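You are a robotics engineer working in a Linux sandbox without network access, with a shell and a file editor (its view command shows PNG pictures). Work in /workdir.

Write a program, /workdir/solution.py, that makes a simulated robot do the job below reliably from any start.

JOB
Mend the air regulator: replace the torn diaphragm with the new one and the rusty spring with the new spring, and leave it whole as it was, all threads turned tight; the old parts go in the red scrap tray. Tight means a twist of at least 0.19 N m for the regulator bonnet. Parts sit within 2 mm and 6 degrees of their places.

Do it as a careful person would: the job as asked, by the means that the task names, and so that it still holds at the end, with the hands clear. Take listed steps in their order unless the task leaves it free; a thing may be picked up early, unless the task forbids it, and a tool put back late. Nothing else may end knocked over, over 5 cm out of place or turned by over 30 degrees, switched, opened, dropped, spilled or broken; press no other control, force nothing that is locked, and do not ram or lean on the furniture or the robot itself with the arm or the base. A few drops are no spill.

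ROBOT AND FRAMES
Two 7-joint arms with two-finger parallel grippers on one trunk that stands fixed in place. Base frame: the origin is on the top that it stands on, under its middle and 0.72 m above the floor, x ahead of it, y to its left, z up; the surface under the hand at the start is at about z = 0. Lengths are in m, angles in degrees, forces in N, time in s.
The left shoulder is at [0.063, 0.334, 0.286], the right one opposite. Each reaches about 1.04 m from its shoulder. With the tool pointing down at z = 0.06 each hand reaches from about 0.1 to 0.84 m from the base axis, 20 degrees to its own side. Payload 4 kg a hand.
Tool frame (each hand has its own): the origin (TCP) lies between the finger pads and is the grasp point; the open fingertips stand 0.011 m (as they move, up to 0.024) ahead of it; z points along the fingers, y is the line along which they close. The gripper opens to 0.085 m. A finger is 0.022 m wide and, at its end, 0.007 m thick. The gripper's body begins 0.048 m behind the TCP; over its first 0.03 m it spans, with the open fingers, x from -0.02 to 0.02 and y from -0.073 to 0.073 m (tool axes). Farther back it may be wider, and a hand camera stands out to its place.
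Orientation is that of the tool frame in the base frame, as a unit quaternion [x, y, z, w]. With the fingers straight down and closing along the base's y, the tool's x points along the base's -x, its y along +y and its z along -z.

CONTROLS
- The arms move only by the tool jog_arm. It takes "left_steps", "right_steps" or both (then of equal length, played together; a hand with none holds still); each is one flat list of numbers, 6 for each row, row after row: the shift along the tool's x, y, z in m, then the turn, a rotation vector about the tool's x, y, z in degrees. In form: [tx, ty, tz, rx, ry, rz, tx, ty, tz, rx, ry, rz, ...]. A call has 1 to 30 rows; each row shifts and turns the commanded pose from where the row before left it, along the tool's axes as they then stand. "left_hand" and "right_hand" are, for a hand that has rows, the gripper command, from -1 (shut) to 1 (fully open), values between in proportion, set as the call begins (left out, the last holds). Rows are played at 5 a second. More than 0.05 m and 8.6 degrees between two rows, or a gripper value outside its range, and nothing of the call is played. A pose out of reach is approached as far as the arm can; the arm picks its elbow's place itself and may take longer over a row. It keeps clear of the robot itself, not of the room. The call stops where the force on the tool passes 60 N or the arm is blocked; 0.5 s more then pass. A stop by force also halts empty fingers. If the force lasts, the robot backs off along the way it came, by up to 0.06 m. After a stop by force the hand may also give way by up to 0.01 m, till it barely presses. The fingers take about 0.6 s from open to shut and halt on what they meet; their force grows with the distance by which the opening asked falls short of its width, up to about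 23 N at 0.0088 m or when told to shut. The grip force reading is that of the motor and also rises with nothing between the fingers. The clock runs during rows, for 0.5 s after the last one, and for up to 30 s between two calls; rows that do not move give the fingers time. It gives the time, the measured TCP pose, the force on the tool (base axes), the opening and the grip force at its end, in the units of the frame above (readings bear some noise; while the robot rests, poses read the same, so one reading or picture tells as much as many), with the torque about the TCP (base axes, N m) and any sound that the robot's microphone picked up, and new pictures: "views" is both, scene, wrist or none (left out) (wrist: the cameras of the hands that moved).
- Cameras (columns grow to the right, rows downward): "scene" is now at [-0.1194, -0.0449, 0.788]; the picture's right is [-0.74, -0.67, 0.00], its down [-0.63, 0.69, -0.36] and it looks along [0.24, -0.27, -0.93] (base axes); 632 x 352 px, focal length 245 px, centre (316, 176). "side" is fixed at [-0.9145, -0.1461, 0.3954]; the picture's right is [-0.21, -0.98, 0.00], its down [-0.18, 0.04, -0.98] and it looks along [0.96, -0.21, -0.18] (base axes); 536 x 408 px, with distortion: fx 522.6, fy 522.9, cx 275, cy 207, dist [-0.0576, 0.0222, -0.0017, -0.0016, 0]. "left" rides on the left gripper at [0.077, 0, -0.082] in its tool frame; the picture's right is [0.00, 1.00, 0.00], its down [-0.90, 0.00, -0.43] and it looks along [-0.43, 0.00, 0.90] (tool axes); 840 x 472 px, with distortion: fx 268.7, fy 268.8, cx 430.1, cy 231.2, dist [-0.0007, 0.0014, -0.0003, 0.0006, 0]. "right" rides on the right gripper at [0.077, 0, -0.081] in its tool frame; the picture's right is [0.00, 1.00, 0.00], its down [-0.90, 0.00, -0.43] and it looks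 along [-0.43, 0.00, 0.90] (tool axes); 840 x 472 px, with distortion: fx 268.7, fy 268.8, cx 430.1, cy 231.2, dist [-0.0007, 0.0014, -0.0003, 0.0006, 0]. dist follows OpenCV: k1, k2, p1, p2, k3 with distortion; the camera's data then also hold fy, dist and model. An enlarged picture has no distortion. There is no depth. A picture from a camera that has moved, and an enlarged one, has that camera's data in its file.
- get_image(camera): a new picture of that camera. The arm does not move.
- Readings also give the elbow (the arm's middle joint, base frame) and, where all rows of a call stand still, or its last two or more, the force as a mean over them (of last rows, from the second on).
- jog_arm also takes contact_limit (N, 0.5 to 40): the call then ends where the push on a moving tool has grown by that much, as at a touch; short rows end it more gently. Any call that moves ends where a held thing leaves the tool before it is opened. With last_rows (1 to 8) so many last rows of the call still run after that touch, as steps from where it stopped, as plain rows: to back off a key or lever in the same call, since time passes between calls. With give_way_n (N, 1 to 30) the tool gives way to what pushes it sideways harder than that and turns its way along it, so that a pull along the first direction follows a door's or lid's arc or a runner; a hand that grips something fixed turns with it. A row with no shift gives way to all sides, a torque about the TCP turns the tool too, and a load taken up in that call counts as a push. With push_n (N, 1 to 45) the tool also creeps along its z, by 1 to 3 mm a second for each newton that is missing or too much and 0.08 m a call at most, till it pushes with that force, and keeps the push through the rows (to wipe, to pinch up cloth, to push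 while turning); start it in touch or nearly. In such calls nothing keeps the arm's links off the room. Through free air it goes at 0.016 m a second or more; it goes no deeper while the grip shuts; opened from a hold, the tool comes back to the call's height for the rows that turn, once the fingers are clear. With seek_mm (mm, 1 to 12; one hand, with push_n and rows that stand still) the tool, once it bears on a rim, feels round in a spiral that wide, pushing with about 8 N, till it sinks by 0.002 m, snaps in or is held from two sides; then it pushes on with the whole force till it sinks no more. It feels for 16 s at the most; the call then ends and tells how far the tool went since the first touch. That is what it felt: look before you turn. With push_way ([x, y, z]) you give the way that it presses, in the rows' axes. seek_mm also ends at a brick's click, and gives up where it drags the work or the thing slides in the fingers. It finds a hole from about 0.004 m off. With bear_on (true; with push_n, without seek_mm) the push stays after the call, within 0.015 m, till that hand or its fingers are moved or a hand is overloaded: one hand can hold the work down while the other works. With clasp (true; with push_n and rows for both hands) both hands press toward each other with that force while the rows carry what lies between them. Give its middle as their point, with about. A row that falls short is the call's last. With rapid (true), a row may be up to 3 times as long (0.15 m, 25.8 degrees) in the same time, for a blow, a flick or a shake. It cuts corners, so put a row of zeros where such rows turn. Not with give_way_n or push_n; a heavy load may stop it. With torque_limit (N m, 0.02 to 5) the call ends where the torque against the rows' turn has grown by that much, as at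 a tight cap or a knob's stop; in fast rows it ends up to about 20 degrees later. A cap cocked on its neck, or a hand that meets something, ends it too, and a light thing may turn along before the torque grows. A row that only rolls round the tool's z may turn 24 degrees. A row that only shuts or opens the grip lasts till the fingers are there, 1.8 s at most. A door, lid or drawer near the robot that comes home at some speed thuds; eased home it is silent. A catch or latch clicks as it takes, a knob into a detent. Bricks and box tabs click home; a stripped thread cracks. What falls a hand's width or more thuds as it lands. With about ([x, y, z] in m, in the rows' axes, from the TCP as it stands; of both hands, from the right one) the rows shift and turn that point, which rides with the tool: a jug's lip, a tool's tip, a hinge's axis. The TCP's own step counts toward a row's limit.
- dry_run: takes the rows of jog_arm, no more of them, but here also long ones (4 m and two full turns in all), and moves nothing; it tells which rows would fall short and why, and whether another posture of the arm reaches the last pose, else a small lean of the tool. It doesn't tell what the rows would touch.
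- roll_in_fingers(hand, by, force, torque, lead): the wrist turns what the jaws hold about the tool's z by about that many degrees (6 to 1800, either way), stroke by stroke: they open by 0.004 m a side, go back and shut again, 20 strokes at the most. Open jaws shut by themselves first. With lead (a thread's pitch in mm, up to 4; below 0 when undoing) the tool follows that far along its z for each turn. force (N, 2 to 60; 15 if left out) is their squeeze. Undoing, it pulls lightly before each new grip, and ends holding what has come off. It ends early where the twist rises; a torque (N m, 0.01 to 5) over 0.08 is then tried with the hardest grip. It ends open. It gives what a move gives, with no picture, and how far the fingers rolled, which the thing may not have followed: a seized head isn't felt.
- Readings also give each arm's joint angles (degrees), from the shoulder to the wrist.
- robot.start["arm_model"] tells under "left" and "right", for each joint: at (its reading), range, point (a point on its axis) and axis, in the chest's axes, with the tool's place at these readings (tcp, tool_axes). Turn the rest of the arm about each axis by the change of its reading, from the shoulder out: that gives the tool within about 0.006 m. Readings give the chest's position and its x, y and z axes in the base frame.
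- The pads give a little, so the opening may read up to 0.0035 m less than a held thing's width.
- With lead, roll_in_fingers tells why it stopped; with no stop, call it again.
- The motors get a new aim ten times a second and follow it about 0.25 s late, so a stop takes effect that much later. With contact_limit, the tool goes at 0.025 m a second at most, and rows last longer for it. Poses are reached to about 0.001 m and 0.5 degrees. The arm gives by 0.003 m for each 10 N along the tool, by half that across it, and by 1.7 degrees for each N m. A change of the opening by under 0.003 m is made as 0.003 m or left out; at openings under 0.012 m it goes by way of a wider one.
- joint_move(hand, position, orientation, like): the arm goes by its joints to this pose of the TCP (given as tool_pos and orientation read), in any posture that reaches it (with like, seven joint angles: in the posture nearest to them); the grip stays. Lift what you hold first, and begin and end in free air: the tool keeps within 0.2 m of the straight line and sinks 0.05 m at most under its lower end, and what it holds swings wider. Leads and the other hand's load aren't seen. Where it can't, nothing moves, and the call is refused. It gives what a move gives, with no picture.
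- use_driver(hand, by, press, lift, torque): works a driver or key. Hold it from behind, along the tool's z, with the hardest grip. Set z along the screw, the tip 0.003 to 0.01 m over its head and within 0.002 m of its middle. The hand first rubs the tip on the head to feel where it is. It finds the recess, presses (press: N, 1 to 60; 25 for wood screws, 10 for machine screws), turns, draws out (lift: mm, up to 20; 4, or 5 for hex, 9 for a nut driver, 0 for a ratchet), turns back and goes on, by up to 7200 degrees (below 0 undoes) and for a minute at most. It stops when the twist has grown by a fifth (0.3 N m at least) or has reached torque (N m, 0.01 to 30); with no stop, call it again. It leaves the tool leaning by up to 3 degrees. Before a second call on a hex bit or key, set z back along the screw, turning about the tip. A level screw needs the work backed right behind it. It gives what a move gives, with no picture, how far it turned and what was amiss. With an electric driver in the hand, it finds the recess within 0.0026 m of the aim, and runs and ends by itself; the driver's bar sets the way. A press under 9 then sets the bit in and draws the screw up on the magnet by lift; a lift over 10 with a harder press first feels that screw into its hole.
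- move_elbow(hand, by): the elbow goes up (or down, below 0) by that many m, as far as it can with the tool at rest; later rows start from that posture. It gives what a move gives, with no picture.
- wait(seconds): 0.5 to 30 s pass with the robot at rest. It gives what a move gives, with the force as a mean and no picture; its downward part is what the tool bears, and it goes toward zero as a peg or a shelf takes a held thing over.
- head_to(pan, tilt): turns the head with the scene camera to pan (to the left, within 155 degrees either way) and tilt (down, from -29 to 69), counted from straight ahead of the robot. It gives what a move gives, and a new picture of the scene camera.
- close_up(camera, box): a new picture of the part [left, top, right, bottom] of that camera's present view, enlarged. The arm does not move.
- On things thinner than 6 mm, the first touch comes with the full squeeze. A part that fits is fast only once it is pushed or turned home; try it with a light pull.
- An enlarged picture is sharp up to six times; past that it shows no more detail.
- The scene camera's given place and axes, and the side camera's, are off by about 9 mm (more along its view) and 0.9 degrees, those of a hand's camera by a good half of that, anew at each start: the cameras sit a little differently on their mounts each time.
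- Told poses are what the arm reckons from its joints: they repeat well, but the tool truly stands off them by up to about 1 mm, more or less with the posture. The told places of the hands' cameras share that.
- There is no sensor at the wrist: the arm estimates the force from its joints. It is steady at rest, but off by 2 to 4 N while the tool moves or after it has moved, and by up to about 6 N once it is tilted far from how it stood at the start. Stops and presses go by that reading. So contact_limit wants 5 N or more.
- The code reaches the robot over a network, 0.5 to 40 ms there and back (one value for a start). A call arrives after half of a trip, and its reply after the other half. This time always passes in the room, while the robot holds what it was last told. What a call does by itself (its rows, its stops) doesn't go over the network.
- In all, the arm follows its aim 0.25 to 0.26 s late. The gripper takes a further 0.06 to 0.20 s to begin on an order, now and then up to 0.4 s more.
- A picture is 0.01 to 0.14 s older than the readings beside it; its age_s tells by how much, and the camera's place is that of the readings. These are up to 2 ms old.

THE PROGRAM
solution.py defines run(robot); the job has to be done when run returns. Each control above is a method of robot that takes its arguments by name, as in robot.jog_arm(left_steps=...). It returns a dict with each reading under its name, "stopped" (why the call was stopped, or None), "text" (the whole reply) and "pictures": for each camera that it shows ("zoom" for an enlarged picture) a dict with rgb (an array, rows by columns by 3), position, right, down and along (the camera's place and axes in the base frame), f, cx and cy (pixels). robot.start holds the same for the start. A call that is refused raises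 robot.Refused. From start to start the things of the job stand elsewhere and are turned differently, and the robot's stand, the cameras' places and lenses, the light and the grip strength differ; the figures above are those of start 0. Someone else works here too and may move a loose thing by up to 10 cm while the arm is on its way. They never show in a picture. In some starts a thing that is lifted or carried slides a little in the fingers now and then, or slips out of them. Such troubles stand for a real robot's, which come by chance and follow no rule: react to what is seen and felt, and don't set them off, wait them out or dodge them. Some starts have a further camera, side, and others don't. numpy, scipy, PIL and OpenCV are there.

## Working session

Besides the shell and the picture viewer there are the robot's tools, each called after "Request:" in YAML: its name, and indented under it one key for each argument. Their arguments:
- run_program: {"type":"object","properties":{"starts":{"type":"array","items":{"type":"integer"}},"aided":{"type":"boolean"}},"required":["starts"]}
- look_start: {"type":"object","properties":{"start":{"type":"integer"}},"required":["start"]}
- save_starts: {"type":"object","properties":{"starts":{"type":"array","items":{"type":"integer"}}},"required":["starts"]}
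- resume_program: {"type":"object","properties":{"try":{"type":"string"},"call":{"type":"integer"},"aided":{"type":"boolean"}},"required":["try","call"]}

Start 0 reads:
time_s: 0.0
left_tool_pos: [0.5386, -0.0707, 0.3141]
left_orientation: [0.0, 1.0, 0.0, 0.0]
left_wrist_force: [0.0, 0.0, 0.0]
left_wrist_torque: [0.0, 0.0, 0.0]
left_width: 0.0853
left_gripper_force: 0.1
left_joint angles: [39.8, 48.5, -0.1, 30.6, 0.1, 100.8, 140.2]
left_elbow: [0.3061, 0.1322, 0.5642]
right_tool_pos: [0.4376, -0.5363, 0.3307]
right_orientation: [0.0, 1.0, 0.0, -0.001]
right_wrist_force: [0.0, 0.0, 0.0]
right_wrist_torque: [0.0, 0.0, 0.0]
right_width: 0.0853
right_gripper_force: 0.1
right_joint angles: [-5.5, 17.6, 32.6, 83.2, -9.5, 82.0, -141.7]
right_elbow: [0.1901, -0.3489, 0.6861]
chest position: [0.0, 0.0001, 0.2859]
chest axes: [[1.0, 0.0002, 0.0], [-0.0002, 1.0, 0.0], [0.0, 0.0, 1.0]]
head pan, tilt: [-47.9, 68.8]
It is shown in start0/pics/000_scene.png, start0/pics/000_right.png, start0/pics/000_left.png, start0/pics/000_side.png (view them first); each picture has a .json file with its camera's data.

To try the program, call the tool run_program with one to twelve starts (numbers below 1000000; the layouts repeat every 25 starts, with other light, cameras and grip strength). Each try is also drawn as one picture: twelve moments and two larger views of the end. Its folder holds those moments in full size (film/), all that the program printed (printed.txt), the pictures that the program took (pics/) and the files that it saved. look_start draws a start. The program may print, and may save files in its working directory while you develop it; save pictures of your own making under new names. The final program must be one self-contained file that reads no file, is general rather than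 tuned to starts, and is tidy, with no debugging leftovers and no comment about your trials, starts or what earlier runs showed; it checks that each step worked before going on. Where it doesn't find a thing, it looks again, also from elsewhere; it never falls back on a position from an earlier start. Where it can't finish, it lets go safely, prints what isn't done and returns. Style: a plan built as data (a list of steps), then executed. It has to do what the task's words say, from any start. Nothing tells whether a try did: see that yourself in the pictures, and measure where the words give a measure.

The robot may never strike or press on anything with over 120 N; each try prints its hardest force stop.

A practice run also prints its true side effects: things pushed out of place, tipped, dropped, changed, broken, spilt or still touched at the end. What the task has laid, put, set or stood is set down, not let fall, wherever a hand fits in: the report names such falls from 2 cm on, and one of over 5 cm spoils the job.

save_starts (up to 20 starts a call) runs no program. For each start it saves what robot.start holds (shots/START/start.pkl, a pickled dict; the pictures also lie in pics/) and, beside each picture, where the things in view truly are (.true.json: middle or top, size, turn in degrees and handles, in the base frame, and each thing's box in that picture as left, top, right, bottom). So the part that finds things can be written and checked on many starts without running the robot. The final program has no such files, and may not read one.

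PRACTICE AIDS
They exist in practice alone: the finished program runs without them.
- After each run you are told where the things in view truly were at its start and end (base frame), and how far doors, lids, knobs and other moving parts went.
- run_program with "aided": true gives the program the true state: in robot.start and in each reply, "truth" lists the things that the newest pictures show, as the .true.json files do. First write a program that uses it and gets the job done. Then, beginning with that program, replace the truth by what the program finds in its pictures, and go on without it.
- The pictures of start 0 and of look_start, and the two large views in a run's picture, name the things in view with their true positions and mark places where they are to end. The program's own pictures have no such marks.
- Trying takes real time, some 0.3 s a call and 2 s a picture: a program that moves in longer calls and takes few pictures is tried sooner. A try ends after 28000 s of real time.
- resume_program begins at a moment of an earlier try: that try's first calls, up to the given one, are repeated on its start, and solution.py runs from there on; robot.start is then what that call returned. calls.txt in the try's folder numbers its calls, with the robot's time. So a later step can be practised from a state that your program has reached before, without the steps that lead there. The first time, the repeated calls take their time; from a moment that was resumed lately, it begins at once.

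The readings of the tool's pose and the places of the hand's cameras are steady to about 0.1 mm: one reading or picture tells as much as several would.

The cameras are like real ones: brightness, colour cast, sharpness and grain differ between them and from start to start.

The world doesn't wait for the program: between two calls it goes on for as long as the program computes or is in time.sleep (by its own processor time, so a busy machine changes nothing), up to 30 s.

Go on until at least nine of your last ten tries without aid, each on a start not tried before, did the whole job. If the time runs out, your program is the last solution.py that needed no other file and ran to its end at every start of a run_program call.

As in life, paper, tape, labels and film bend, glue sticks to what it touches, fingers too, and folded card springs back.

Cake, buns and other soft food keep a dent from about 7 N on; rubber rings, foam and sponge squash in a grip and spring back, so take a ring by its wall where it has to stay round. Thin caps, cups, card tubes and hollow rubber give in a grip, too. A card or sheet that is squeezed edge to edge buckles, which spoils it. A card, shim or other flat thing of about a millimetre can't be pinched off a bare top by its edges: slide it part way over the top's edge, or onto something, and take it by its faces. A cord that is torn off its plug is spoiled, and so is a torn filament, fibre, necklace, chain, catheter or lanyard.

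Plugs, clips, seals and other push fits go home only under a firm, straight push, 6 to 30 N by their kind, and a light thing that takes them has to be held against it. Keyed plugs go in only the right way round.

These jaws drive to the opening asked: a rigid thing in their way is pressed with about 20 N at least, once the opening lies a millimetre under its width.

```bash
cd /workdir; ls -laR . | head -50; cat start0/pics/*.json; nproc; free -g; python3 -c "import numpy, scipy, cv2, PIL; print(numpy.__version__, scipy.__version__, cv2.__version__, PIL.__version__)"; python3 --version
```

```text
.:
total 16
drwxr-xr-x  4 agent agent 4096 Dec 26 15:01 .
drwxr-xr-x 22 root  root  4096 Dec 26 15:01 ..
drwxr-xr-x  2 agent agent 4096 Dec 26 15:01 pics
drwxr-xr-x  3 agent agent 4096 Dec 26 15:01 start0

./pics:
total 8
drwxr-xr-x 2 agent agent 4096 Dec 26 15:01 .
drwxr-xr-x 4 agent agent 4096 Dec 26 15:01 ..

./start0:
total 12
drwxr-xr-x 3 agent agent 4096 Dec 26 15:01 .
drwxr-xr-x 4 agent agent 4096 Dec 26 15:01 ..
drwxr-xr-x 2 agent agent 4096 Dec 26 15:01 pics

./start0/pics:
total 1584
drwxr-xr-x 2 agent agent   4096 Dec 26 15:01 .
drwxr-xr-x 3 agent agent   4096 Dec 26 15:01 ..
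-rw-r--r-- 1 agent agent    275 Jan  1  1970 000_left.json
-rw-r--r-- 1 agent agent 552413 Jan  1  1970 000_left.png
-rw-r--r-- 1 agent agent    276 Jan  1  1970 000_right.json
-rw-r--r-- 1 agent agent 433896 Jan  1  1970 000_right.png
-rw-r--r-- 1 agent agent    199 Jan  1  1970 000_scene.json
-rw-r--r-- 1 agent agent 343942 Jan  1  1970 000_scene.png
-rw-r--r-- 1 agent agent    280 Jan  1  1970 000_side.json
-rw-r--r-- 1 agent agent 263358 Jan  1  1970 000_side.png
{"position": [0.461, -0.0706, 0.3954], "right": [-0.0008, 1.0, -0.0002], "down": [0.9028, 0.0008, 0.4301], "along": [0.4301, 0.0002, -0.9028], "f": 268.7, "cx": 430.1, "cy": 231.2, "fy": 268.8, "dist": [-0.0007, 0.0014, -0.0003, 0.0006, 0], "model": "radial", "age_s": 0.035}{"position": [0.3613, -0.5354, 0.4111], "right": [-0.0014, 1.0, -0.0001], "down": [0.9036, 0.0012, 0.4283], "along": [0.4283, 0.0006, -0.9036], "f": 268.7, "cx": 430.1, "cy": 231.2, "fy": 268.8, "dist": [-0.0007, 0.0014, -0.0003, 0.0006, 0], "model": "radial", "age_s": 0.049}{"position": [-0.1194, -0.0449, 0.788], "right": [-0.7413, -0.6712, 0.0], "down": [-0.6256, 0.6909, -0.3624], "along": [0.2432, -0.2686, -0.932], "f": 244.7, "cx": 316.0, "cy": 176.0, "age_s": 0.037}{"position": [-0.9145, -0.1461, 0.3954], "right": [-0.2088, -0.978, 0.0], "down": [-0.1787, 0.0382, -0.9832], "along": [0.9615, -0.2053, -0.1827], "f": 522.6, "cx": 275.0, "cy": 207.0, "fy": 522.9, "dist": [-0.0576, 0.0222, -0.0017, -0.0016, 0], "model": "radial", "age_s": 0.068}2
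               total        used        free      shared  buff/cache   available
Mem:               3           0           3           0           0           3
Swap:              0           0           0
2.3.5 1.16.1 4.12.0 12.3.0
Python 3.13.15
```

View /workdir/start0/pics/000_scene.png

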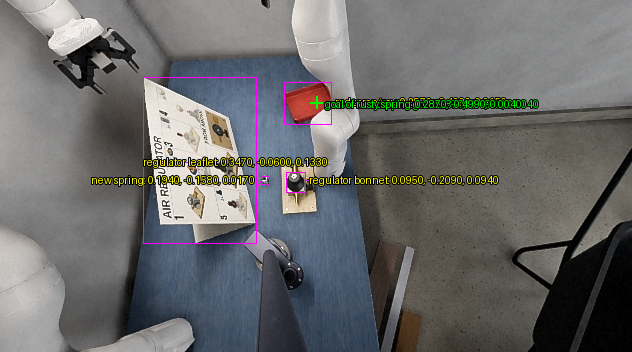

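View /workdir/start0/pics/000_right.png

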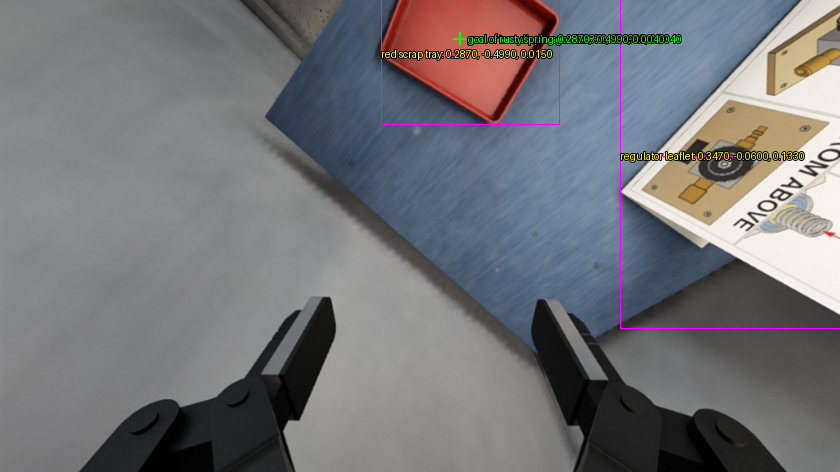

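View /workdir/start0/pics/000_left.png

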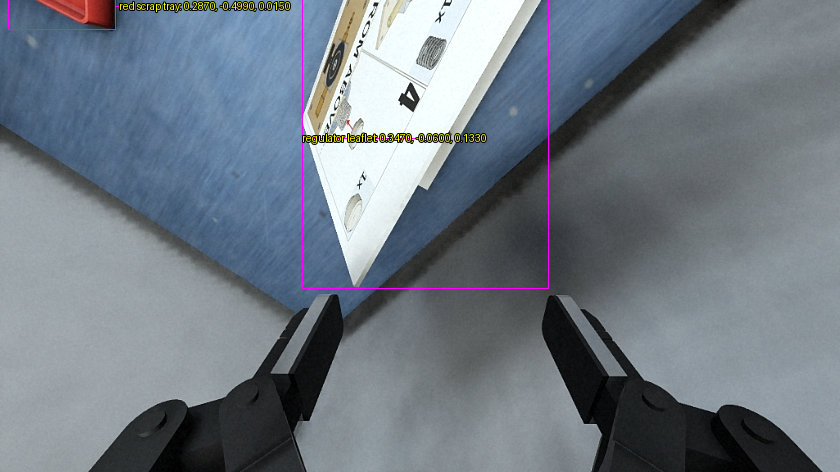

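View /workdir/start0/pics/000_side.png

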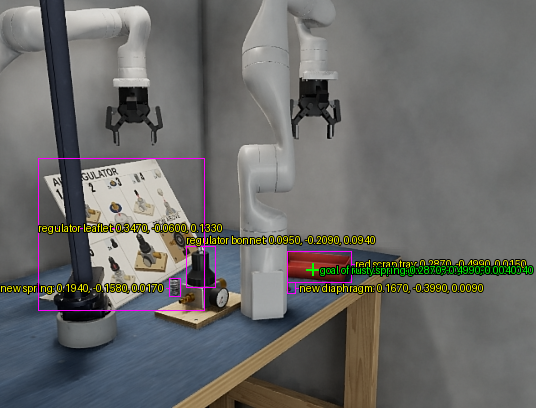

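Request:
save_starts:
  starts: [0,1,2,3,4,5,6,7,8,9,10,11,12,13,14]

```text
shots/0: start.pkl, pics/000_scene.true.json, pics/000_right.true.json, pics/000_left.true.json, pics/000_side.true.json
shots/1: start.pkl, pics/000_scene.true.json, pics/000_right.true.json, pics/000_left.true.json, pics/000_side.true.json
shots/2: start.pkl, pics/000_scene.true.json, pics/000_right.true.json, pics/000_left.true.json, pics/000_side.true.json
shots/3: start.pkl, pics/000_scene.true.json, pics/000_right.true.json, pics/000_left.true.json, pics/000_side.true.json
shots/4: start.pkl, pics/000_scene.true.json, pics/000_right.true.json, pics/000_left.true.json, pics/000_side.true.json
shots/5: start.pkl, pics/000_scene.true.json, pics/000_right.true.json, pics/000_left.true.json, pics/000_side.true.json
shots/6: start.pkl, pics/000_scene.true.json, pics/000_right.true.json, pics/000_left.true.json, pics/000_side.true.json
shots/7: start.pkl, pics/000_scene.true.json, pics/000_right.true.json, pics/000_left.true.json, pics/000_side.true.json
shots/8: start.pkl, pics/000_scene.true.json, pics/000_right.true.json, pics/000_left.true.json, pics/000_side.true.json
shots/9: start.pkl, pics/000_scene.true.json, pics/000_right.true.json, pics/000_left.true.json, pics/000_side.true.json
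shots/10: start.pkl, pics/000_scene.true.json, pics/000_right.true.json, pics/000_left.true.json, pics/000_side.true.json
shots/11: start.pkl, pics/000_scene.true.json, pics/000_right.true.json, pics/000_left.true.json, pics/000_side.true.json
shots/12: start.pkl, pics/000_scene.true.json, pics/000_right.true.json, pics/000_left.true.json, pics/000_side.true.json
shots/13: start.pkl, pics/000_scene.true.json, pics/000_right.true.json, pics/000_left.true.json, pics/000_side.true.json
shots/14: start.pkl, pics/000_scene.true.json, pics/000_right.true.json, pics/000_left.true.json, pics/000_side.true.json
```

```bash
cd /workdir; ls shots/0 shots/0/pics; cat shots/0/pics/*.true.json; python3 -c "
import pickle
s=pickle.load(open('shots/0/start.pkl','rb'))
for k,v in s.items():
    if k=='pictures':
        for c,p in v.items(): print(c,{a:(b if a!='rgb' else b.shape) for a,b in p.items()})
    else: print(k,':',v)
"
```

```text
shots/0:
pics
start.pkl

shots/0/pics:
000_left.json
000_left.png
000_left.true.json
000_right.json
000_right.png
000_right.true.json
000_scene.json
000_scene.png
000_scene.true.json
000_side.json
000_side.png
000_side.true.json
{"time_s": 0.0, "things": [{"name": "new diaphragm", "centre": [0.167, -0.399, 0.009], "size": [0.044, 0.044, 0.018], "yaw": -72.0, "tilt": 0, "foot_top_z": [0.0, 0.018]}, {"name": "new spring", "centre": [0.194, -0.158, 0.017], "size": [0.022, 0.022, 0.034], "yaw": 166.0, "tilt": 0, "foot_top_z": [0.0, 0.034]}, {"name": "regulator bonnet", "centre": [0.095, -0.209, 0.094], "size": [0.058, 0.058, 0.074], "yaw": -45.0, "tilt": 0, "foot_top_z": [0.057, 0.131]}, {"name": "scrap", "top": [0.287, -0.499, 0.004], "size": [0.124, 0.164], "yaw": -28.0}, {"name": "regulator leaflet", "centre": [0.347, -0.06, 0.133], "size": [0.42, 0.193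, 0.265], "yaw": -30.0, "tilt": 0, "foot_top_z": [0.0, 0.265], "box": [302, -12, 548, 288]}, {"name": "red scrap tray", "centre": [0.287, -0.499, 0.015], "size": [0.13, 0.17, 0.03], "yaw": -28.0, "tilt": 0, "foot_top_z": [0.0, 0.03], "box": [8, -14, 115, 29]}]}{"time_s": 0.0, "things": [{"name": "new diaphragm", "centre": [0.167, -0.399, 0.009], "size": [0.044, 0.044, 0.018], "yaw": -72.0, "tilt": 0, "foot_top_z": [0.0, 0.018]}, {"name": "new spring", "centre": [0.194, -0.158, 0.017], "size": [0.022, 0.022, 0.034], "yaw": 166.0, "tilt": 0, "foot_top_z": [0.0, 0.034]}, {"name": "regulator bonnet", "centre": [0.095, -0.209, 0.094], "size": [0.058, 0.058, 0.074], "yaw": -45.0, "tilt": 0, "foot_top_z": [0.057, 0.131]}, {"name": "scrap", "top": [0.287, -0.499, 0.004], "size": [0.124, 0.164], "yaw": -28.0}, {"name": "regulator leaflet", "centre": [0.347, -0.06, 0.133], "size": [0.42, 0.193, 0.265], "yaw": -30.0, "tilt": 0, "foot_top_z": [0.0, 0.265], "box": [620, -15, 867, 328]}, {"name": "red scrap tray", "centre": [0.287, -0.499, 0.015], "size": [0.13, 0.17, 0.03], "yaw": -28.0, "tilt": 0, "foot_top_z": [0.0, 0.03], "box": [381, -12, 559, 124]}]}{"time_s": 0.0, "things": [{"name": "new diaphragm", "centre": [0.167, -0.399, 0.009], "size": [0.044, 0.044, 0.018], "yaw": -72.0, "tilt": 0, "foot_top_z": [0.0, 0.018]}, {"name": "new spring", "centre": [0.194, -0.158, 0.017], "size": [0.022, 0.022, 0.034], "yaw": 166.0, "tilt": 0, "foot_top_z": [0.0, 0.034], "box": [261, 176, 269, 184]}, {"name": "regulator bonnet", "centre": [0.095, -0.209, 0.094], "size": [0.058, 0.058, 0.074], "yaw": -45.0, "tilt": 0, "foot_top_z": [0.057, 0.131], "box": [286, 172, 305, 192]}, {"name": "scrap", "top": [0.287, -0.499, 0.004], "size": [0.124, 0.164], "yaw": -28.0}, {"name": "regulator leaflet", "centre":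 [0.347, -0.06, 0.133], "size": [0.42, 0.193, 0.265], "yaw": -30.0, "tilt": 0, "foot_top_z": [0.0, 0.265], "box": [143, 77, 256, 243]}, {"name": "red scrap tray", "centre": [0.287, -0.499, 0.015], "size": [0.13, 0.17, 0.03], "yaw": -28.0, "tilt": 0, "foot_top_z": [0.0, 0.03], "box": [284, 82, 331, 124]}]}{"time_s": 0.0, "things": [{"name": "new diaphragm", "centre": [0.167, -0.399, 0.009], "size": [0.044, 0.044, 0.018], "yaw": -72.0, "tilt": 0, "foot_top_z": [0.0, 0.018], "box": [287, 282, 295, 293]}, {"name": "new spring", "centre": [0.194, -0.158, 0.017], "size": [0.022, 0.022, 0.034], "yaw": 166.0, "tilt": 0, "foot_top_z": [0.0, 0.034], "box": [169, 278, 180, 296]}, {"name": "regulator bonnet", "centre": [0.095, -0.209, 0.094], "size": [0.058, 0.058, 0.074], "yaw": -45.0, "tilt": 0, "foot_top_z": [0.057, 0.131], "box": [186, 246, 215, 287]}, {"name": "scrap", "top": [0.287, -0.499, 0.004], "size": [0.124, 0.164], "yaw": -28.0}, {"name": "regulator leaflet", "centre": [0.347, -0.06, 0.133], "size": [0.42, 0.193, 0.265], "yaw": -30.0, "tilt": 0, "foot_top_z": [0.0, 0.265], "box": [38, 158, 204, 310]}, {"name": "red scrap tray", "centre": [0.287, -0.499, 0.015], "size": [0.13, 0.17, 0.03], "yaw": -28.0, "tilt": 0, "foot_top_z": [0.0, 0.03], "box": [287, 251, 351, 282]}]}stopped : None
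text : time_s: 0.0
left_tool_pos: [0.5386, -0.0707, 0.3141]
left_orientation: [0.0, 1.0, 0.0, 0.0]
left_wrist_force: [0.0, 0.0, 0.0]
left_wrist_torque: [0.0, 0.0, 0.0]
left_width: 0.0853
left_gripper_force: 0.1
left_joint angles: [39.8, 48.5, -0.1, 30.6, 0.1, 100.8, 140.2]
left_elbow: [0.3061, 0.1322, 0.5642]
right_tool_pos: [0.4376, -0.5363, 0.3307]
right_orientation: [0.0, 1.0, 0.0, -0.001]
right_wrist_force: [0.0, 0.0, 0.0]
right_wrist_torque: [0.0, 0.0, 0.0]
right_width: 0.0853
right_gripper_force: 0.1
right_joint angles: [-5.5, 17.6, 32.6, 83.2, -9.5, 82.0, -141.7]
right_elbow: [0.1901, -0.3489, 0.6861]
chest position: [0.0, 0.0001, 0.2859]
chest axes: [[1.0, 0.0002, 0.0], [-0.0002, 1.0, 0.0], [0.0, 0.0, 1.0]]
head pan, tilt: [-47.9, 68.8]
time_s : 0.0
left_tool_pos : [0.5386, -0.0707, 0.3141]
left_orientation : [0.0, 1.0, 0.0, 0.0]
left_wrist_force : [0.0, 0.0, 0.0]
left_wrist_torque : [0.0, 0.0, 0.0]
left_width : 0.0853
left_gripper_force : 0.1
left_joint angles : [39.8, 48.5, -0.1, 30.6, 0.1, 100.8, 140.2]
left_elbow : [0.3061, 0.1322, 0.5642]
right_tool_pos : [0.4376, -0.5363, 0.3307]
right_orientation : [0.0, 1.0, 0.0, -0.001]
right_wrist_force : [0.0, 0.0, 0.0]
right_wrist_torque : [0.0, 0.0, 0.0]
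right_width : 0.0853
right_gripper_force : 0.1
right_joint angles : [-5.5, 17.6, 32.6, 83.2, -9.5, 82.0, -141.7]
right_elbow : [0.1901, -0.3489, 0.6861]
chest position : [0.0, 0.0001, 0.2859]
chest axes : [[1.0, 0.0002, 0.0], [-0.0002, 1.0, 0.0], [0.0, 0.0, 1.0]]
head pan, tilt : [-47.9, 68.8]
scene {'position': array([-0.1194, -0.0449,  0.788 ]), 'right': array([-0.7413, -0.6712,  0.    ]), 'down': array([-0.6256,  0.6909, -0.3624]), 'along': array([ 0.2432, -0.2686, -0.932 ]), 'f': 244.7, 'cx': 316.0, 'cy': 176.0, 'age_s': 0.037, 'rgb': (352, 632, 3)}
right {'position': array([ 0.3613, -0.5354,  0.4111]), 'right': array([-1.4e-03,  1.0e+00, -1.0e-04]), 'down': array([0.9036, 0.0012, 0.4283]), 'along': array([ 4.283e-01,  6.000e-04, -9.036e-01]), 'f': 268.7, 'cx': 430.1, 'cy': 231.2, 'fy': 268.8, 'dist': array([-0.0007,  0.0014, -0.0003,  0.0006,  0.    ]), 'model': 'radial', 'age_s': 0.049, 'rgb': (472, 840, 3)}
left {'position': array([ 0.461 , -0.0706,  0.3954]), 'right': array([-8.e-04,  1.e+00, -2.e-04]), 'down': array([9.028e-01, 8.000e-04, 4.301e-01]), 'along': array([ 4.301e-01,  2.000e-04, -9.028e-01]), 'f': 268.7, 'cx': 430.1, 'cy': 231.2, 'fy': 268.8, 'dist': array([-0.0007,  0.0014, -0.0003,  0.0006,  0.    ]), 'model': 'radial', 'age_s': 0.035, 'rgb': (472, 840, 3)}
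side {'position': array([-0.9145, -0.1461,  0.3954]), 'right': array([-0.2088, -0.978 ,  0.    ]), 'down': array([-0.1787,  0.0382, -0.9832]), 'along': array([ 0.9615, -0.2053, -0.1827]), 'f': 522.6, 'cx': 275.0, 'cy': 207.0, 'fy': 522.9, 'dist': array([-0.0576,  0.0222, -0.0017, -0.0016,  0.    ]), 'model': 'radial', 'age_s': 0.068, 'rgb': (408, 536, 3)}
arm_model : {'left': {'at': [39.8, 48.53, -0.13, 30.64, 0.1, 100.79, 140.17], 'range': [[-175.0, 175.0], [-126.0, 126.0], [-175.0, 175.0], [2.0, 145.0], [-175.0, 175.0], [-117.0, 117.0], [-175.0, 175.0]], 'point': [[0.06, 0.33, -0.1283], [0.0634, 0.3341, 0.0], [0.1886, 0.2381, 0.1393], [0.3057, 0.1323, 0.2787], [0.4587, -0.0038, 0.3178], [0.5385, -0.0706, 0.3377], [0.5385, -0.0708, 0.1703]], 'axis': [[0.0, 0.0, -1.0], [0.6401, 0.7683, 0.0], [0.5757, -0.4796, 0.6622], [0.6412, 0.7674, -0.0017], [0.7539, -0.6295, 0.1879], [0.6409, 0.7676, 0.0], [0.0005, -0.0004, -1.0]], 'slides': [False, False, False, False, False, False, False], 'tcp': [0.5385, -0.0708, 0.0282], 'tool_axes': [[-1.0, 0.0006, -0.0005], [0.0006, 1.0, -0.0004], [0.0005, -0.0004, -1.0]]}, 'right': {'at': [-5.53, 17.64, 32.62, 83.23, -9.45, 81.95, -141.75], 'range': [[-175.0, 175.0], [-126.0, 126.0], [-175.0, 175.0], [2.0, 145.0], [-175.0, 175.0], [-117.0, 117.0], [-175.0, 175.0]], 'point': [[0.06, -0.33, -0.1283], [0.0595, -0.3353, 0.0], [0.1223, -0.3478, 0.2005], [0.1895, -0.3489, 0.4], [0.3553, -0.4717, 0.3695], [0.4378, -0.5365, 0.3546], [0.4377, -0.5363, 0.1871]], 'axis': [[0.0, 0.0, 1.0], [0.0963, 0.9954, 0.0], [-0.3016, 0.0292, -0.953], [0.5925, 0.7888, -0.1633], [-0.7773, 0.6131, 0.1411], [0.6192, 0.7853, -0.0008], [0.0014, -0.0001, 1.0]], 'slides': [False, False, False, False, False, False, False], 'tcp': [0.4375, -0.5363, 0.0451], 'tool_axes': [[-1.0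, 0.0001, 0.0014], [0.0001, 1.0, 0.0001], [-0.0014, 0.0001, -1.0]]}}
```

```bash
cd /workdir; python3 -c "
import pickle,json,numpy as np
from PIL import Image
ims=[]
for i in range(15):
    s=pickle.load(open(f'shots/{i}/start.pkl','rb'))
    t=json.load(open(f'shots/{i}/pics/000_scene.true.json'))
    print(i,list(s['pictures']),s['left_tool_pos'],s['right_tool_pos'],s['head pan, tilt'],s['chest position'], s['pictures']['scene']['position'], s['pictures']['scene']['rgb'].shape, s['pictures']['right']['rgb'].shape, s['pictures']['right']['f'])
    for th in t['things']: print('    ',th['name'],th.get('centre',th.get('top')),th['size'],th['yaw'],th.get('box'))
    ims.append(s['pictures']['scene']['rgb'])
W=Image.new('RGB',(632*3,352*5))
for i,im in enumerate(ims): W.paste(Image.fromarray(im),((i%3)*632,(i//3)*352))
W.save('/tmp/m.png')
"
```

```text
0 ['scene', 'right', 'left', 'side'] [0.5386, -0.0707, 0.3141] [0.4376, -0.5363, 0.3307] [-47.9, 68.8] [0.0, 0.0001, 0.2859] [-0.1194 -0.0449  0.788 ] (352, 632, 3) (472, 840, 3) 268.7
     new diaphragm [0.167, -0.399, 0.009] [0.044, 0.044, 0.018] -72.0 None
     new spring [0.194, -0.158, 0.017] [0.022, 0.022, 0.034] 166.0 [261, 176, 269, 184]
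     regulator bonnet [0.095, -0.209, 0.094] [0.058, 0.058, 0.074] -45.0 [286, 172, 305, 192]
     scrap [0.287, -0.499, 0.004] [0.124, 0.164] -28.0 None
     regulator leaflet [0.347, -0.06, 0.133] [0.42, 0.193, 0.265] -30.0 [143, 77, 256, 243]
     red scrap tray [0.287, -0.499, 0.015] [0.13, 0.17, 0.03] -28.0 [284, 82, 331, 124]
1 ['scene', 'right', 'left', 'side'] [0.5426, 0.039, 0.3333] [0.3486, -0.2997, 0.3841] [16.9, 71.1] [0.0001, -0.0, 0.2857] [-0.1055  0.0166  0.7856] (352, 632, 3) (472, 840, 3) 268.7
     new diaphragm [0.172, 0.01, 0.009] [0.044, 0.044, 0.018] 39.0 [345, 168, 360, 182]
     new spring [0.239, -0.121, 0.017] [0.022, 0.022, 0.034] 103.0 [398, 159, 408, 170]
     regulator bonnet [0.08, -0.085, 0.094] [0.058, 0.058, 0.074] 90.0 [370, 198, 393, 221]
     scrap [0.08, 0.174, 0.004] [0.124, 0.164] 116.0 None
2 ['scene', 'right', 'left', 'side'] [0.4591, -0.0281, 0.4023] [0.3988, -0.427, 0.348] [-41.5, 67.5] [-0.0, 0.0, 0.2859] [-0.1132 -0.0414  0.7894] (352, 632, 3) (472, 840, 3) 268.7
     new diaphragm [0.223, -0.311, 0.009] [0.044, 0.044, 0.018] 133.0 [303, 140, 317, 153]
     new spring [0.129, -0.13, 0.017] [0.022, 0.022, 0.034] 3.0 [280, 198, 288, 208]
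     regulator bonnet [0.095, -0.209, 0.094] [0.058, 0.058, 0.074] -45.0 [302, 175, 323, 199]
     scrap [0.343, -0.444, 0.004] [0.124, 0.164] -54.0 None
     regulator leaflet [0.425, -0.129, 0.133] [0.42, 0.193, 0.265] -26.0 [162, 24, 270, 207]
     red scrap tray [0.343, -0.444, 0.015] [0.13, 0.17, 0.03] -54.0 [287, 76, 345, 120]
3 ['scene', 'right', 'left', 'side'] [0.4288, 0.5756, 0.3301] [0.3711, 0.0588, 0.3305] [22.5, 68.8] [0.0001, -0.0001, 0.2856] [-0.1041  0.0232  0.7881] (352, 632, 3) (472, 840, 3) 268.7
     new diaphragm [0.094, 0.07, 0.009] [0.044, 0.044, 0.018] 48.0 [318, 195, 329, 206]
     new spring [0.207, 0.083, 0.017] [0.022, 0.022, 0.034] -87.0 [328, 168, 334, 176]
     regulator bonnet [0.12, 0.185, 0.094] [0.058, 0.058, 0.074] -90.0 [290, 168, 306, 186]
     scrap [0.177, -0.088, 0.004] [0.124, 0.164] -93.0 None
     regulator leaflet [0.482, 0.164, 0.133] [0.42, 0.193, 0.265] -85.0 [285, 40, 409, 145]
     red scrap tray [0.177, -0.088, 0.015] [0.13, 0.17, 0.03] -93.0 [347, 169, 394, 223]
4 ['scene', 'right', 'left', 'side'] [0.3586, 0.1131, 0.3772] [0.4637, -0.2841, 0.3366] [45.2, 68.8] [0.0001, 0.0, 0.2858] [-0.1173  0.043   0.7881] (352, 632, 3) (472, 840, 3) 268.7
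     new diaphragm [0.186, 0.06, 0.009] [0.044, 0.044, 0.018] -6.0 [367, 193, 379, 204]
     new spring [0.253, 0.007, 0.017] [0.022, 0.022, 0.034] -16.0 [392, 191, 401, 198]
     regulator bonnet [0.08, -0.085, 0.094] [0.058, 0.058, 0.074] 90.0 [381, 237, 402, 256]
     scrap [0.034, 0.148, 0.004] [0.124, 0.164] 74.0 None
5 ['scene', 'right', 'left', 'side'] [0.4604, -0.0015, 0.3664] [0.3168, -0.3341, 0.4042] [-28.9, 60.9] [-0.0, -0.0001, 0.2858] [-0.0972 -0.0347  0.7972] (352, 632, 3) (472, 840, 3) 268.7
     new diaphragm [0.162, -0.384, 0.009] [0.044, 0.044, 0.018] 127.0 [360, 183, 371, 194]
     new spring [0.203, -0.304, 0.017] [0.022, 0.022, 0.034] 139.0 [339, 183, 345, 193]
     regulator bonnet [0.095, -0.209, 0.094] [0.058, 0.058, 0.074] -45.0 [326, 210, 345, 232]
     scrap [0.333, -0.42, 0.004] [0.124, 0.164] -50.0 None
     regulator leaflet [0.381, -0.103, 0.133] [0.42, 0.193, 0.265] -53.0 [190, 79, 317, 238]
     red scrap tray [0.333, -0.42, 0.015] [0.13, 0.17, 0.03] -50.0 [324, 129, 375, 170]
6 ['scene', 'right', 'left', 'side'] [0.4565, -0.06, 0.3903] [0.4152, -0.47, 0.3664] [-41.9, 61.6] [-0.0001, 0.0001, 0.2859] [-0.1073 -0.0473  0.7962] (352, 632, 3) (472, 840, 3) 268.7
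     new diaphragm [0.164, -0.334, 0.009] [0.044, 0.044, 0.018] 120.0 [320, 178, 332, 188]
     new spring [0.133, -0.155, 0.017] [0.022, 0.022, 0.034] 180.0 [291, 213, 298, 222]
     regulator bonnet [0.095, -0.209, 0.094] [0.058, 0.058, 0.074] -45.0 [304, 200, 322, 220]
     scrap [0.302, -0.457, 0.004] [0.124, 0.164] -67.0 None
     regulator leaflet [0.341, -0.124, 0.133] [0.42, 0.193, 0.265] -52.0 [180, 92, 291, 245]
     red scrap tray [0.302, -0.457, 0.015] [0.13, 0.17, 0.03] -67.0 [300, 124, 343, 162]
7 ['scene', 'right', 'left', 'side'] [0.4373, 0.5511, 0.364] [0.374, 0.0435, 0.2859] [62.2, 68.8] [0.0, 0.0001, 0.2859] [-0.1318  0.0535  0.7881] (352, 632, 3) (472, 840, 3) 268.7
     new diaphragm [0.197, 0.279, 0.009] [0.044, 0.044, 0.018] 17.0 [358, 161, 370, 172]
     new spring [0.24, 0.125, 0.017] [0.022, 0.022, 0.034] -35.0 [395, 190, 404, 199]
     regulator bonnet [0.13, 0.165, 0.094] [0.058, 0.058, 0.074] 90.0 [360, 185, 379, 205]
     scrap [0.209, 0.469, 0.004] [0.124, 0.164] 75.0 None
     red scrap tray [0.209, 0.469, 0.015] [0.13, 0.17, 0.03] 75.0 [340, 105, 367, 139]
8 ['scene', 'right', 'left', 'side'] [0.4575, 0.0438, 0.4132] [0.355, -0.2918, 0.3963] [17.8, 68.8] [-0.0003, 0.0001, 0.2858] [-0.1023  0.0185  0.7881] (352, 632, 3) (472, 840, 3) 268.7
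     new diaphragm [0.209, -0.089, 0.009] [0.044, 0.044, 0.018] -56.0 [365, 182, 379, 195]
     new spring [0.166, 0.041, 0.017] [0.022, 0.022, 0.034] -59.0 [327, 183, 335, 192]
     regulator bonnet [0.08, -0.085, 0.094] [0.058, 0.058, 0.074] 90.0 [355, 211, 376, 232]
     scrap [0.123, 0.174, 0.004] [0.124, 0.164] 83.0 None
9 ['scene', 'right', 'left', 'side'] [0.4532, -0.0775, 0.3475] [0.4343, -0.4865, 0.3561] [5.4, 68.8] [-0.0, -0.0001, 0.2856] [-0.0998  0.0057  0.7881] (352, 632, 3) (472, 840, 3) 268.7
     new diaphragm [0.225, -0.124, 0.009] [0.044, 0.044, 0.018] 138.0 [355, 162, 369, 175]
     new spring [0.047, -0.088, 0.017] [0.022, 0.022, 0.034] -168.0 [344, 217, 353, 226]
     regulator bonnet [0.08, -0.185, 0.094] [0.058, 0.058, 0.074] 90.0 [375, 199, 398, 221]
     scrap [0.113, 0.14, 0.004] [0.124, 0.164] 104.0 None
10 ['scene', 'right', 'left', 'side'] [0.4595, -0.0171, 0.3855] [0.3379, -0.4697, 0.3703] [-46.8, 65.5] [-0.0001, 0.0, 0.2859] [-0.1152 -0.0476  0.7916] (352, 632, 3) (472, 840, 3) 268.7
     new diaphragm [0.055, -0.096, 0.009] [0.044, 0.044, 0.018] -113.0 [282, 227, 297, 242]
     new spring [0.271, -0.337, 0.017] [0.022, 0.022, 0.034] 97.0 [291, 134, 298, 144]
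     regulator bonnet [0.095, -0.209, 0.094] [0.058, 0.058, 0.074] -45.0 [295, 180, 315, 203]
     scrap [0.299, -0.492, 0.004] [0.124, 0.164] -18.0 None
     regulator leaflet [0.407, -0.053, 0.133] [0.42, 0.193, 0.265] -46.0 [115, 63, 241, 236]
     red scrap tray [0.299, -0.492, 0.015] [0.13, 0.17, 0.03] -18.0 [291, 86, 347, 132]
11 ['scene', 'right', 'left', 'side'] [0.5442, -0.0009, 0.3139] [0.3906, -0.484, 0.358] [-9.7, 68.6] [-0.0, 0.0002, 0.2858] [-0.1002 -0.0102  0.7882] (352, 632, 3) (472, 840, 3) 268.7
     new diaphragm [0.153, -0.029, 0.009] [0.044, 0.044, 0.018] 175.0 [304, 189, 318, 202]
     new spring [0.218, -0.206, 0.017] [0.022, 0.022, 0.034] -24.0 [359, 161, 367, 171]
     regulator bonnet [0.13, -0.185, 0.094] [0.058, 0.058, 0.074] 90.0 [355, 176, 376, 199]
     scrap [0.155, 0.146, 0.004] [0.124, 0.164] 67.0 None
12 ['scene', 'right', 'left', 'side'] [0.4522, -0.0827, 0.2862] [0.3683, -0.5484, 0.3787] [10.8, 71.7] [-0.0, -0.0, 0.2858] [-0.105   0.0105  0.7851] (352, 632, 3) (472, 840, 3) 268.7
     new diaphragm [0.097, 0.08, 0.009] [0.044, 0.044, 0.018] -110.0 [297, 185, 310, 197]
     new spring [0.188, -0.056, 0.017] [0.022, 0.022, 0.034] 113.0 [343, 168, 350, 176]
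     regulator bonnet [0.03, -0.135, 0.094] [0.058, 0.058, 0.074] 90.0 [357, 209, 376, 228]
     scrap [0.062, 0.202, 0.004] [0.124, 0.164] 91.0 None
13 ['scene', 'right', 'left', 'side'] [0.4543, -0.0707, 0.3903] [0.4152, -0.4693, 0.4017] [-58.8, 68.7] [0.0001, -0.0001, 0.2859] [-0.1286 -0.0519  0.7881] (352, 632, 3) (472, 840, 3) 268.7
     new diaphragm [0.198, -0.334, 0.009] [0.044, 0.044, 0.018] 107.0 [271, 145, 284, 157]
     new spring [0.228, -0.208, 0.017] [0.022, 0.022, 0.034] 26.0 [244, 168, 252, 178]
     regulator bonnet [0.095, -0.209, 0.094] [0.058, 0.058, 0.074] -45.0 [269, 177, 288, 197]
     scrap [0.318, -0.389, 0.004] [0.124, 0.164] -42.0 None
     regulator leaflet [0.377, -0.152, 0.133] [0.42, 0.193, 0.265] -46.0 [131, 64, 239, 232]
     red scrap tray [0.318, -0.389, 0.015] [0.13, 0.17, 0.03] -42.0 [232, 102, 285, 144]
14 ['scene', 'right', 'left', 'side'] [0.4501, -0.0912, 0.3143] [0.4257, -0.5161, 0.3299] [-61.2, 68.8] [-0.0, -0.0001, 0.2858] [-0.1309 -0.0531  0.7881] (352, 632, 3) (472, 840, 3) 268.7
     new diaphragm [0.167, -0.324, 0.009] [0.044, 0.044, 0.018] 171.0 [276, 154, 288, 166]
     new spring [0.036, -0.113, 0.017] [0.022, 0.022, 0.034] -140.0 [277, 225, 285, 233]
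     regulator bonnet [0.095, -0.209, 0.094] [0.058, 0.058, 0.074] -45.0 [270, 179, 289, 200]
     scrap [0.294, -0.453, 0.004] [0.124, 0.164] -42.0 None
     regulator leaflet [0.31, -0.023, 0.133] [0.42, 0.193, 0.265] -50.0 [105, 116, 230, 293]
     red scrap tray [0.294, -0.453, 0.015] [0.13, 0.17, 0.03] -42.0 [245, 97, 291, 139]
```

View /tmp/m.png

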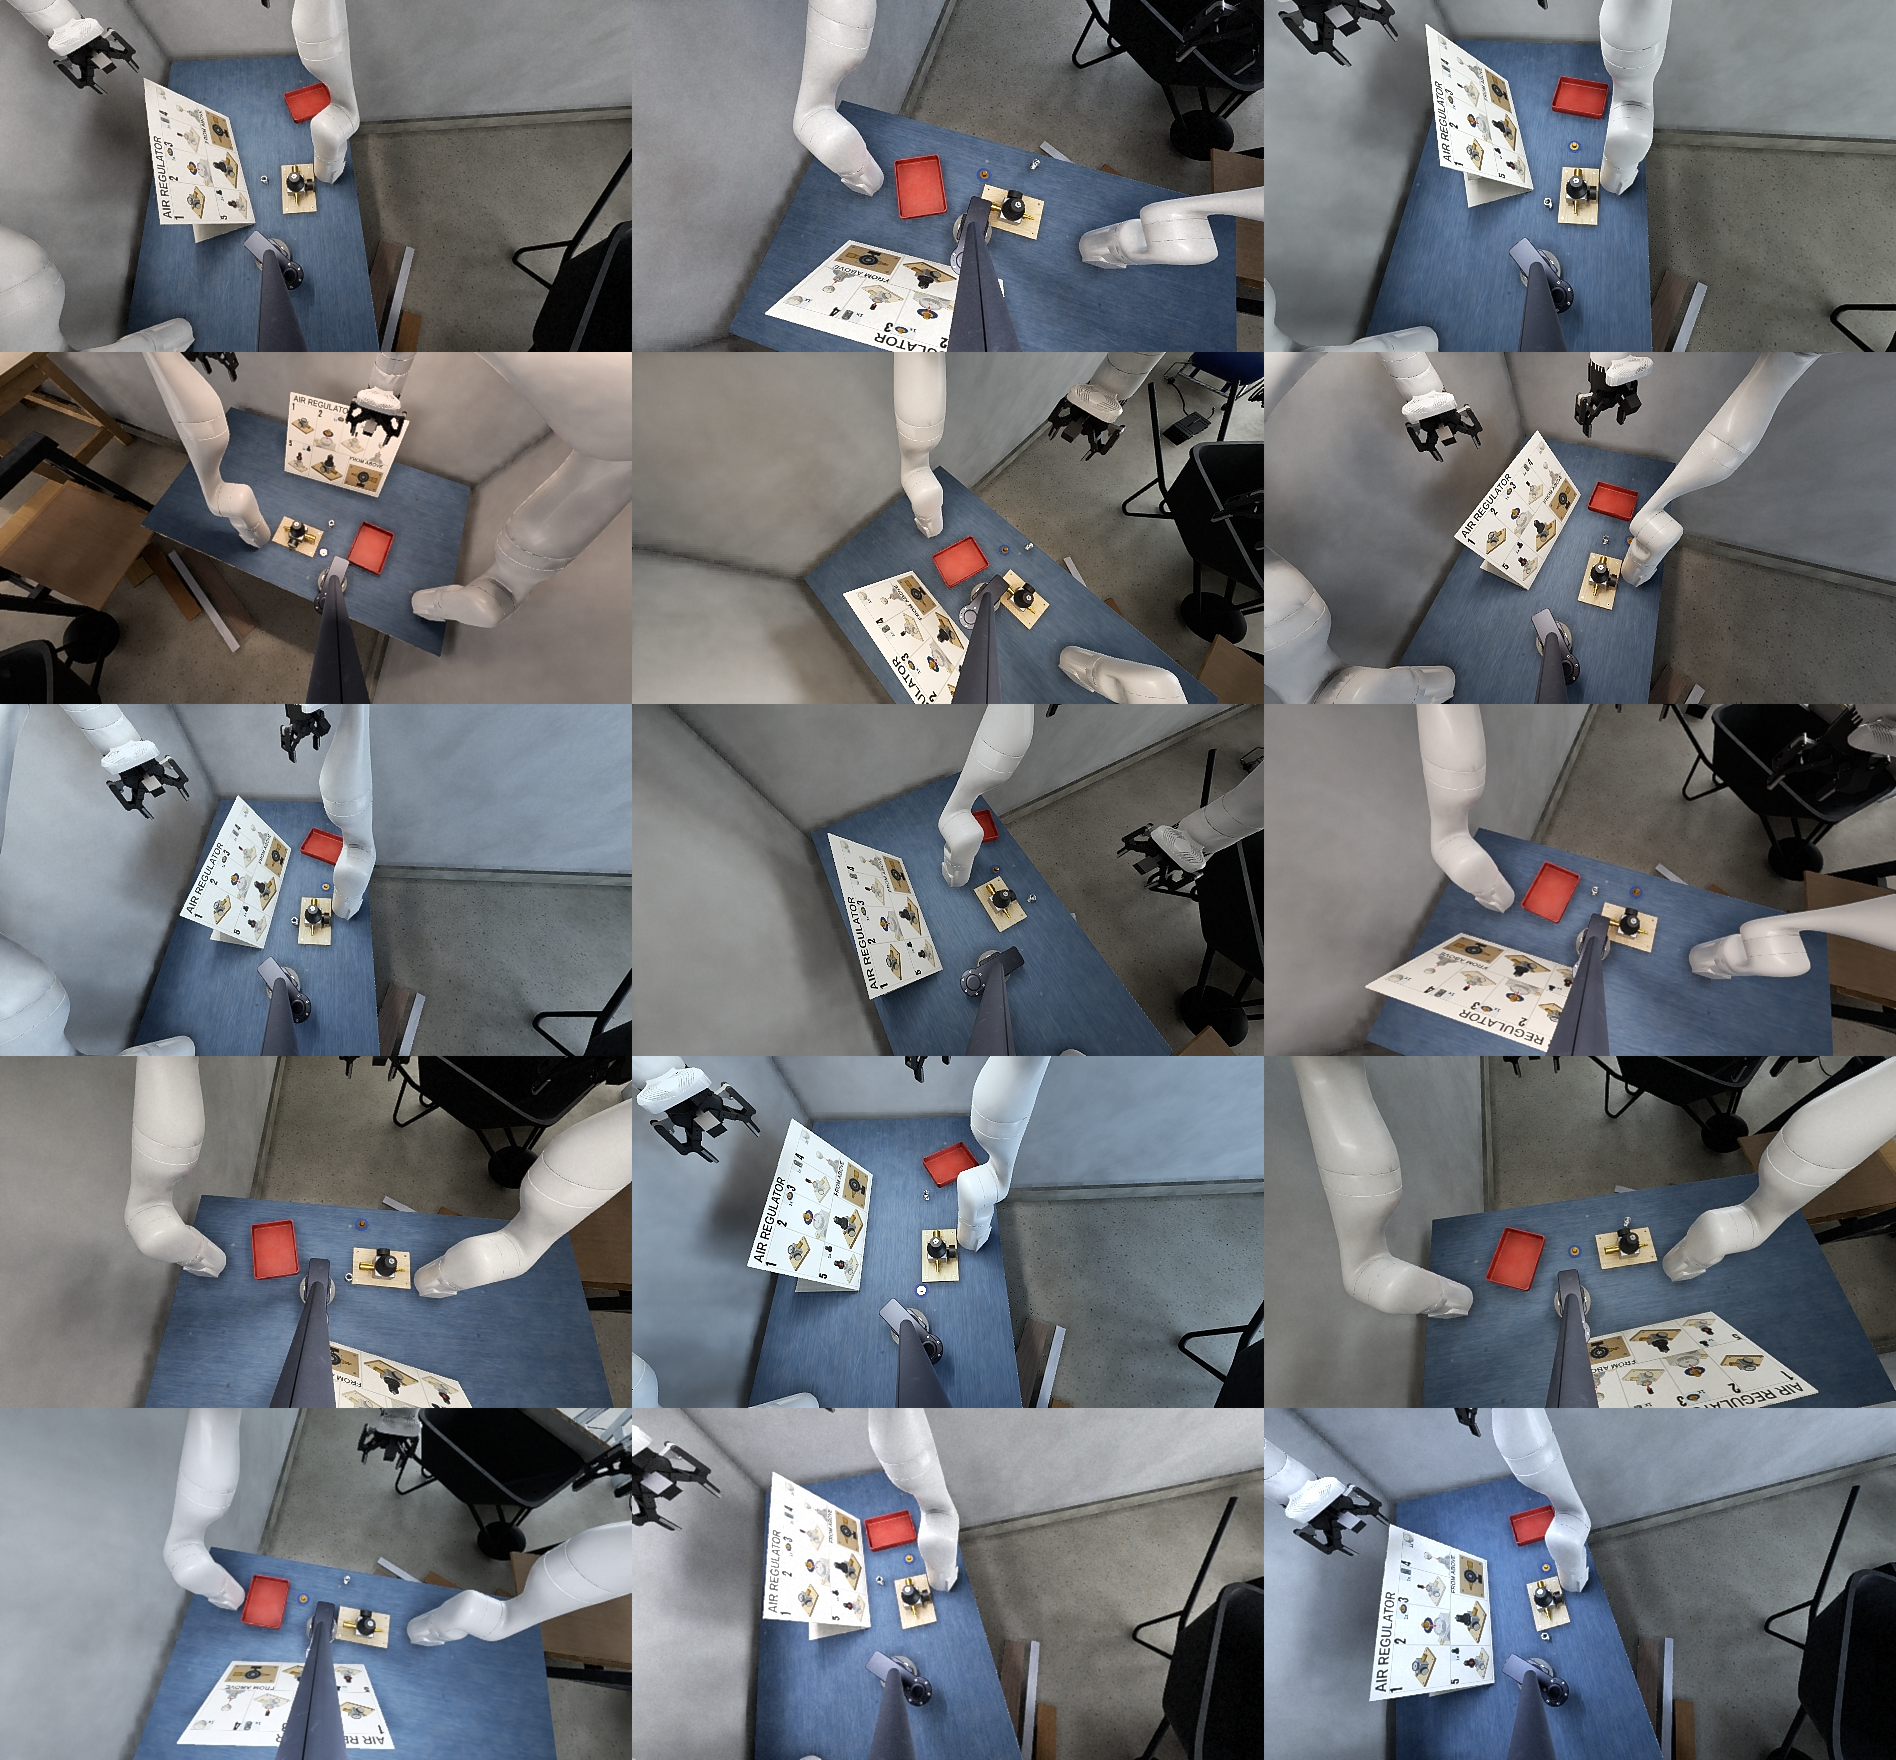

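```bash
cd /workdir; python3 -c "
import pickle,json,numpy as np
from PIL import Image
ims=[]
for i in range(12):
    s=pickle.load(open(f'shots/{i}/start.pkl','rb'))
    ims.append(s['pictures']['side']['rgb'])
    print(i,s['pictures']['side']['position'], s['left_joint angles'], s['right_joint angles'], s['left_orientation'], s['right_orientation'])
W=Image.new('RGB',(536*3,408*4))
for i,im in enumerate(ims): W.paste(Image.fromarray(im),((i%3)*536,(i//3)*408))
W.save('/tmp/m.png')
"
```

```text
0 [-0.9145 -0.1461  0.3954] [39.8, 48.5, -0.1, 30.6, 0.1, 100.8, 140.2] [-5.5, 17.6, 32.6, 83.2, -9.5, 82.0, -141.7] [0.0, 1.0, 0.0, 0.0] [0.0, 1.0, 0.0, -0.001]
1 [ 0.6339 -0.7839  0.3344] [24.6, 37.3, -15.2, 49.9, 9.2, 93.6, 143.8] [108.6, -30.8, 62.7, 96.9, 27.4, 97.5, 134.2] [0.0, 1.0, 0.0, 0.001] [0.0, 1.0, 0.0, 0.0]
2 [-0.442   0.1168  0.406 ] [40.8, 33.3, -2.3, 43.1, 1.3, 103.6, 137.5] [39.5, 8.2, 65.1, 94.5, -7.7, 82.0, -153.4] [-0.001, 1.0, 0.0, 0.0] [-0.001, 1.0, 0.002, 0.001]
3 [0.3374 1.0788 0.4394] [-16.6, 18.8, 24.9, 80.7, -7.8, 82.2, -138.6] [52.8, 25.9, 2.7, 68.5, -1.3, 85.5, 129.8] [0.0, 1.0, 0.0, 0.0] [0.0, 1.0, 0.001, 0.0]
4 [ 0.4794 -0.7886  0.3998] [15.5, 8.9, -24.4, 84.8, 3.7, 87.1, 140.2] [-39.3, 28.1, -72.6, 84.3, 26.6, 86.9, 147.4] [0.001, 1.0, 0.0, 0.0] [-0.001, 1.0, 0.002, 0.0]
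5 [-0.1082  0.4474  0.4262] [34.7, 29.8, -9.7, 56.1, 4.9, 94.4, 137.2] [98.6, -33.0, 53.1, 97.1, 26.6, 102.9, 135.8] [-0.001, 1.0, 0.0, 0.0] [0.001, 1.0, 0.0, 0.0]
6 [-0.4035  0.1563  0.4155] [45.4, 36.6, 2.7, 39.4, -1.6, 104.0, 136.3] [26.6, 13.5, 62.5, 86.8, -11.9, 86.9, -144.2] [-0.001, 1.0, 0.0, 0.001] [0.0, 1.0, 0.0, 0.001]
7 [ 0.8902 -0.5905  0.535 ] [-0.8, 19.6, 44.2, 76.8, -13.5, 89.0, -136.4] [49.9, 25.5, 0.2, 77.3, -0.2, 77.1, 130.2] [0.0, 1.0, 0.0, 0.0] [0.002, 1.0, 0.0, -0.001]
8 [ 0.437  -0.8067  0.391 ] [27.7, 26.4, -15.9, 53.6, 7.3, 100.8, 139.5] [110.2, -29.0, 64.8, 93.9, 26.3, 98.4, 135.7] [0.001, 1.0, 0.002, 0.001] [0.0, 1.0, 0.0, 0.0]
9 [ 0.5261 -0.9048  0.5242] [47.0, 37.1, 2.8, 46.4, -1.7, 96.5, 135.0] [17.3, 16.5, 55.0, 84.3, -13.5, 86.2, -142.5] [0.0, 1.0, 0.0, 0.0] [0.0, 1.0, 0.0, 0.0]
10 [-0.472   0.125   0.4132] [40.6, 31.3, -0.5, 49.6, 0.2, 99.0, 139.0] [-25.6, -0.3, 1.4, 95.3, 0.0, 85.1, -152.9] [0.0, 1.0, 0.0, 0.0] [0.0, 1.0, 0.0, 0.0]
11 [ 0.9963 -1.0133  0.4971] [29.9, 40.9, -11.2, 46.4, 7.4, 93.1, 141.9] [1.5, 7.2, 31.0, 90.2, -3.7, 83.6, -150.3] [-0.001, 1.0, 0.0, 0.001] [0.0, 1.0, 0.0, 0.0]
```

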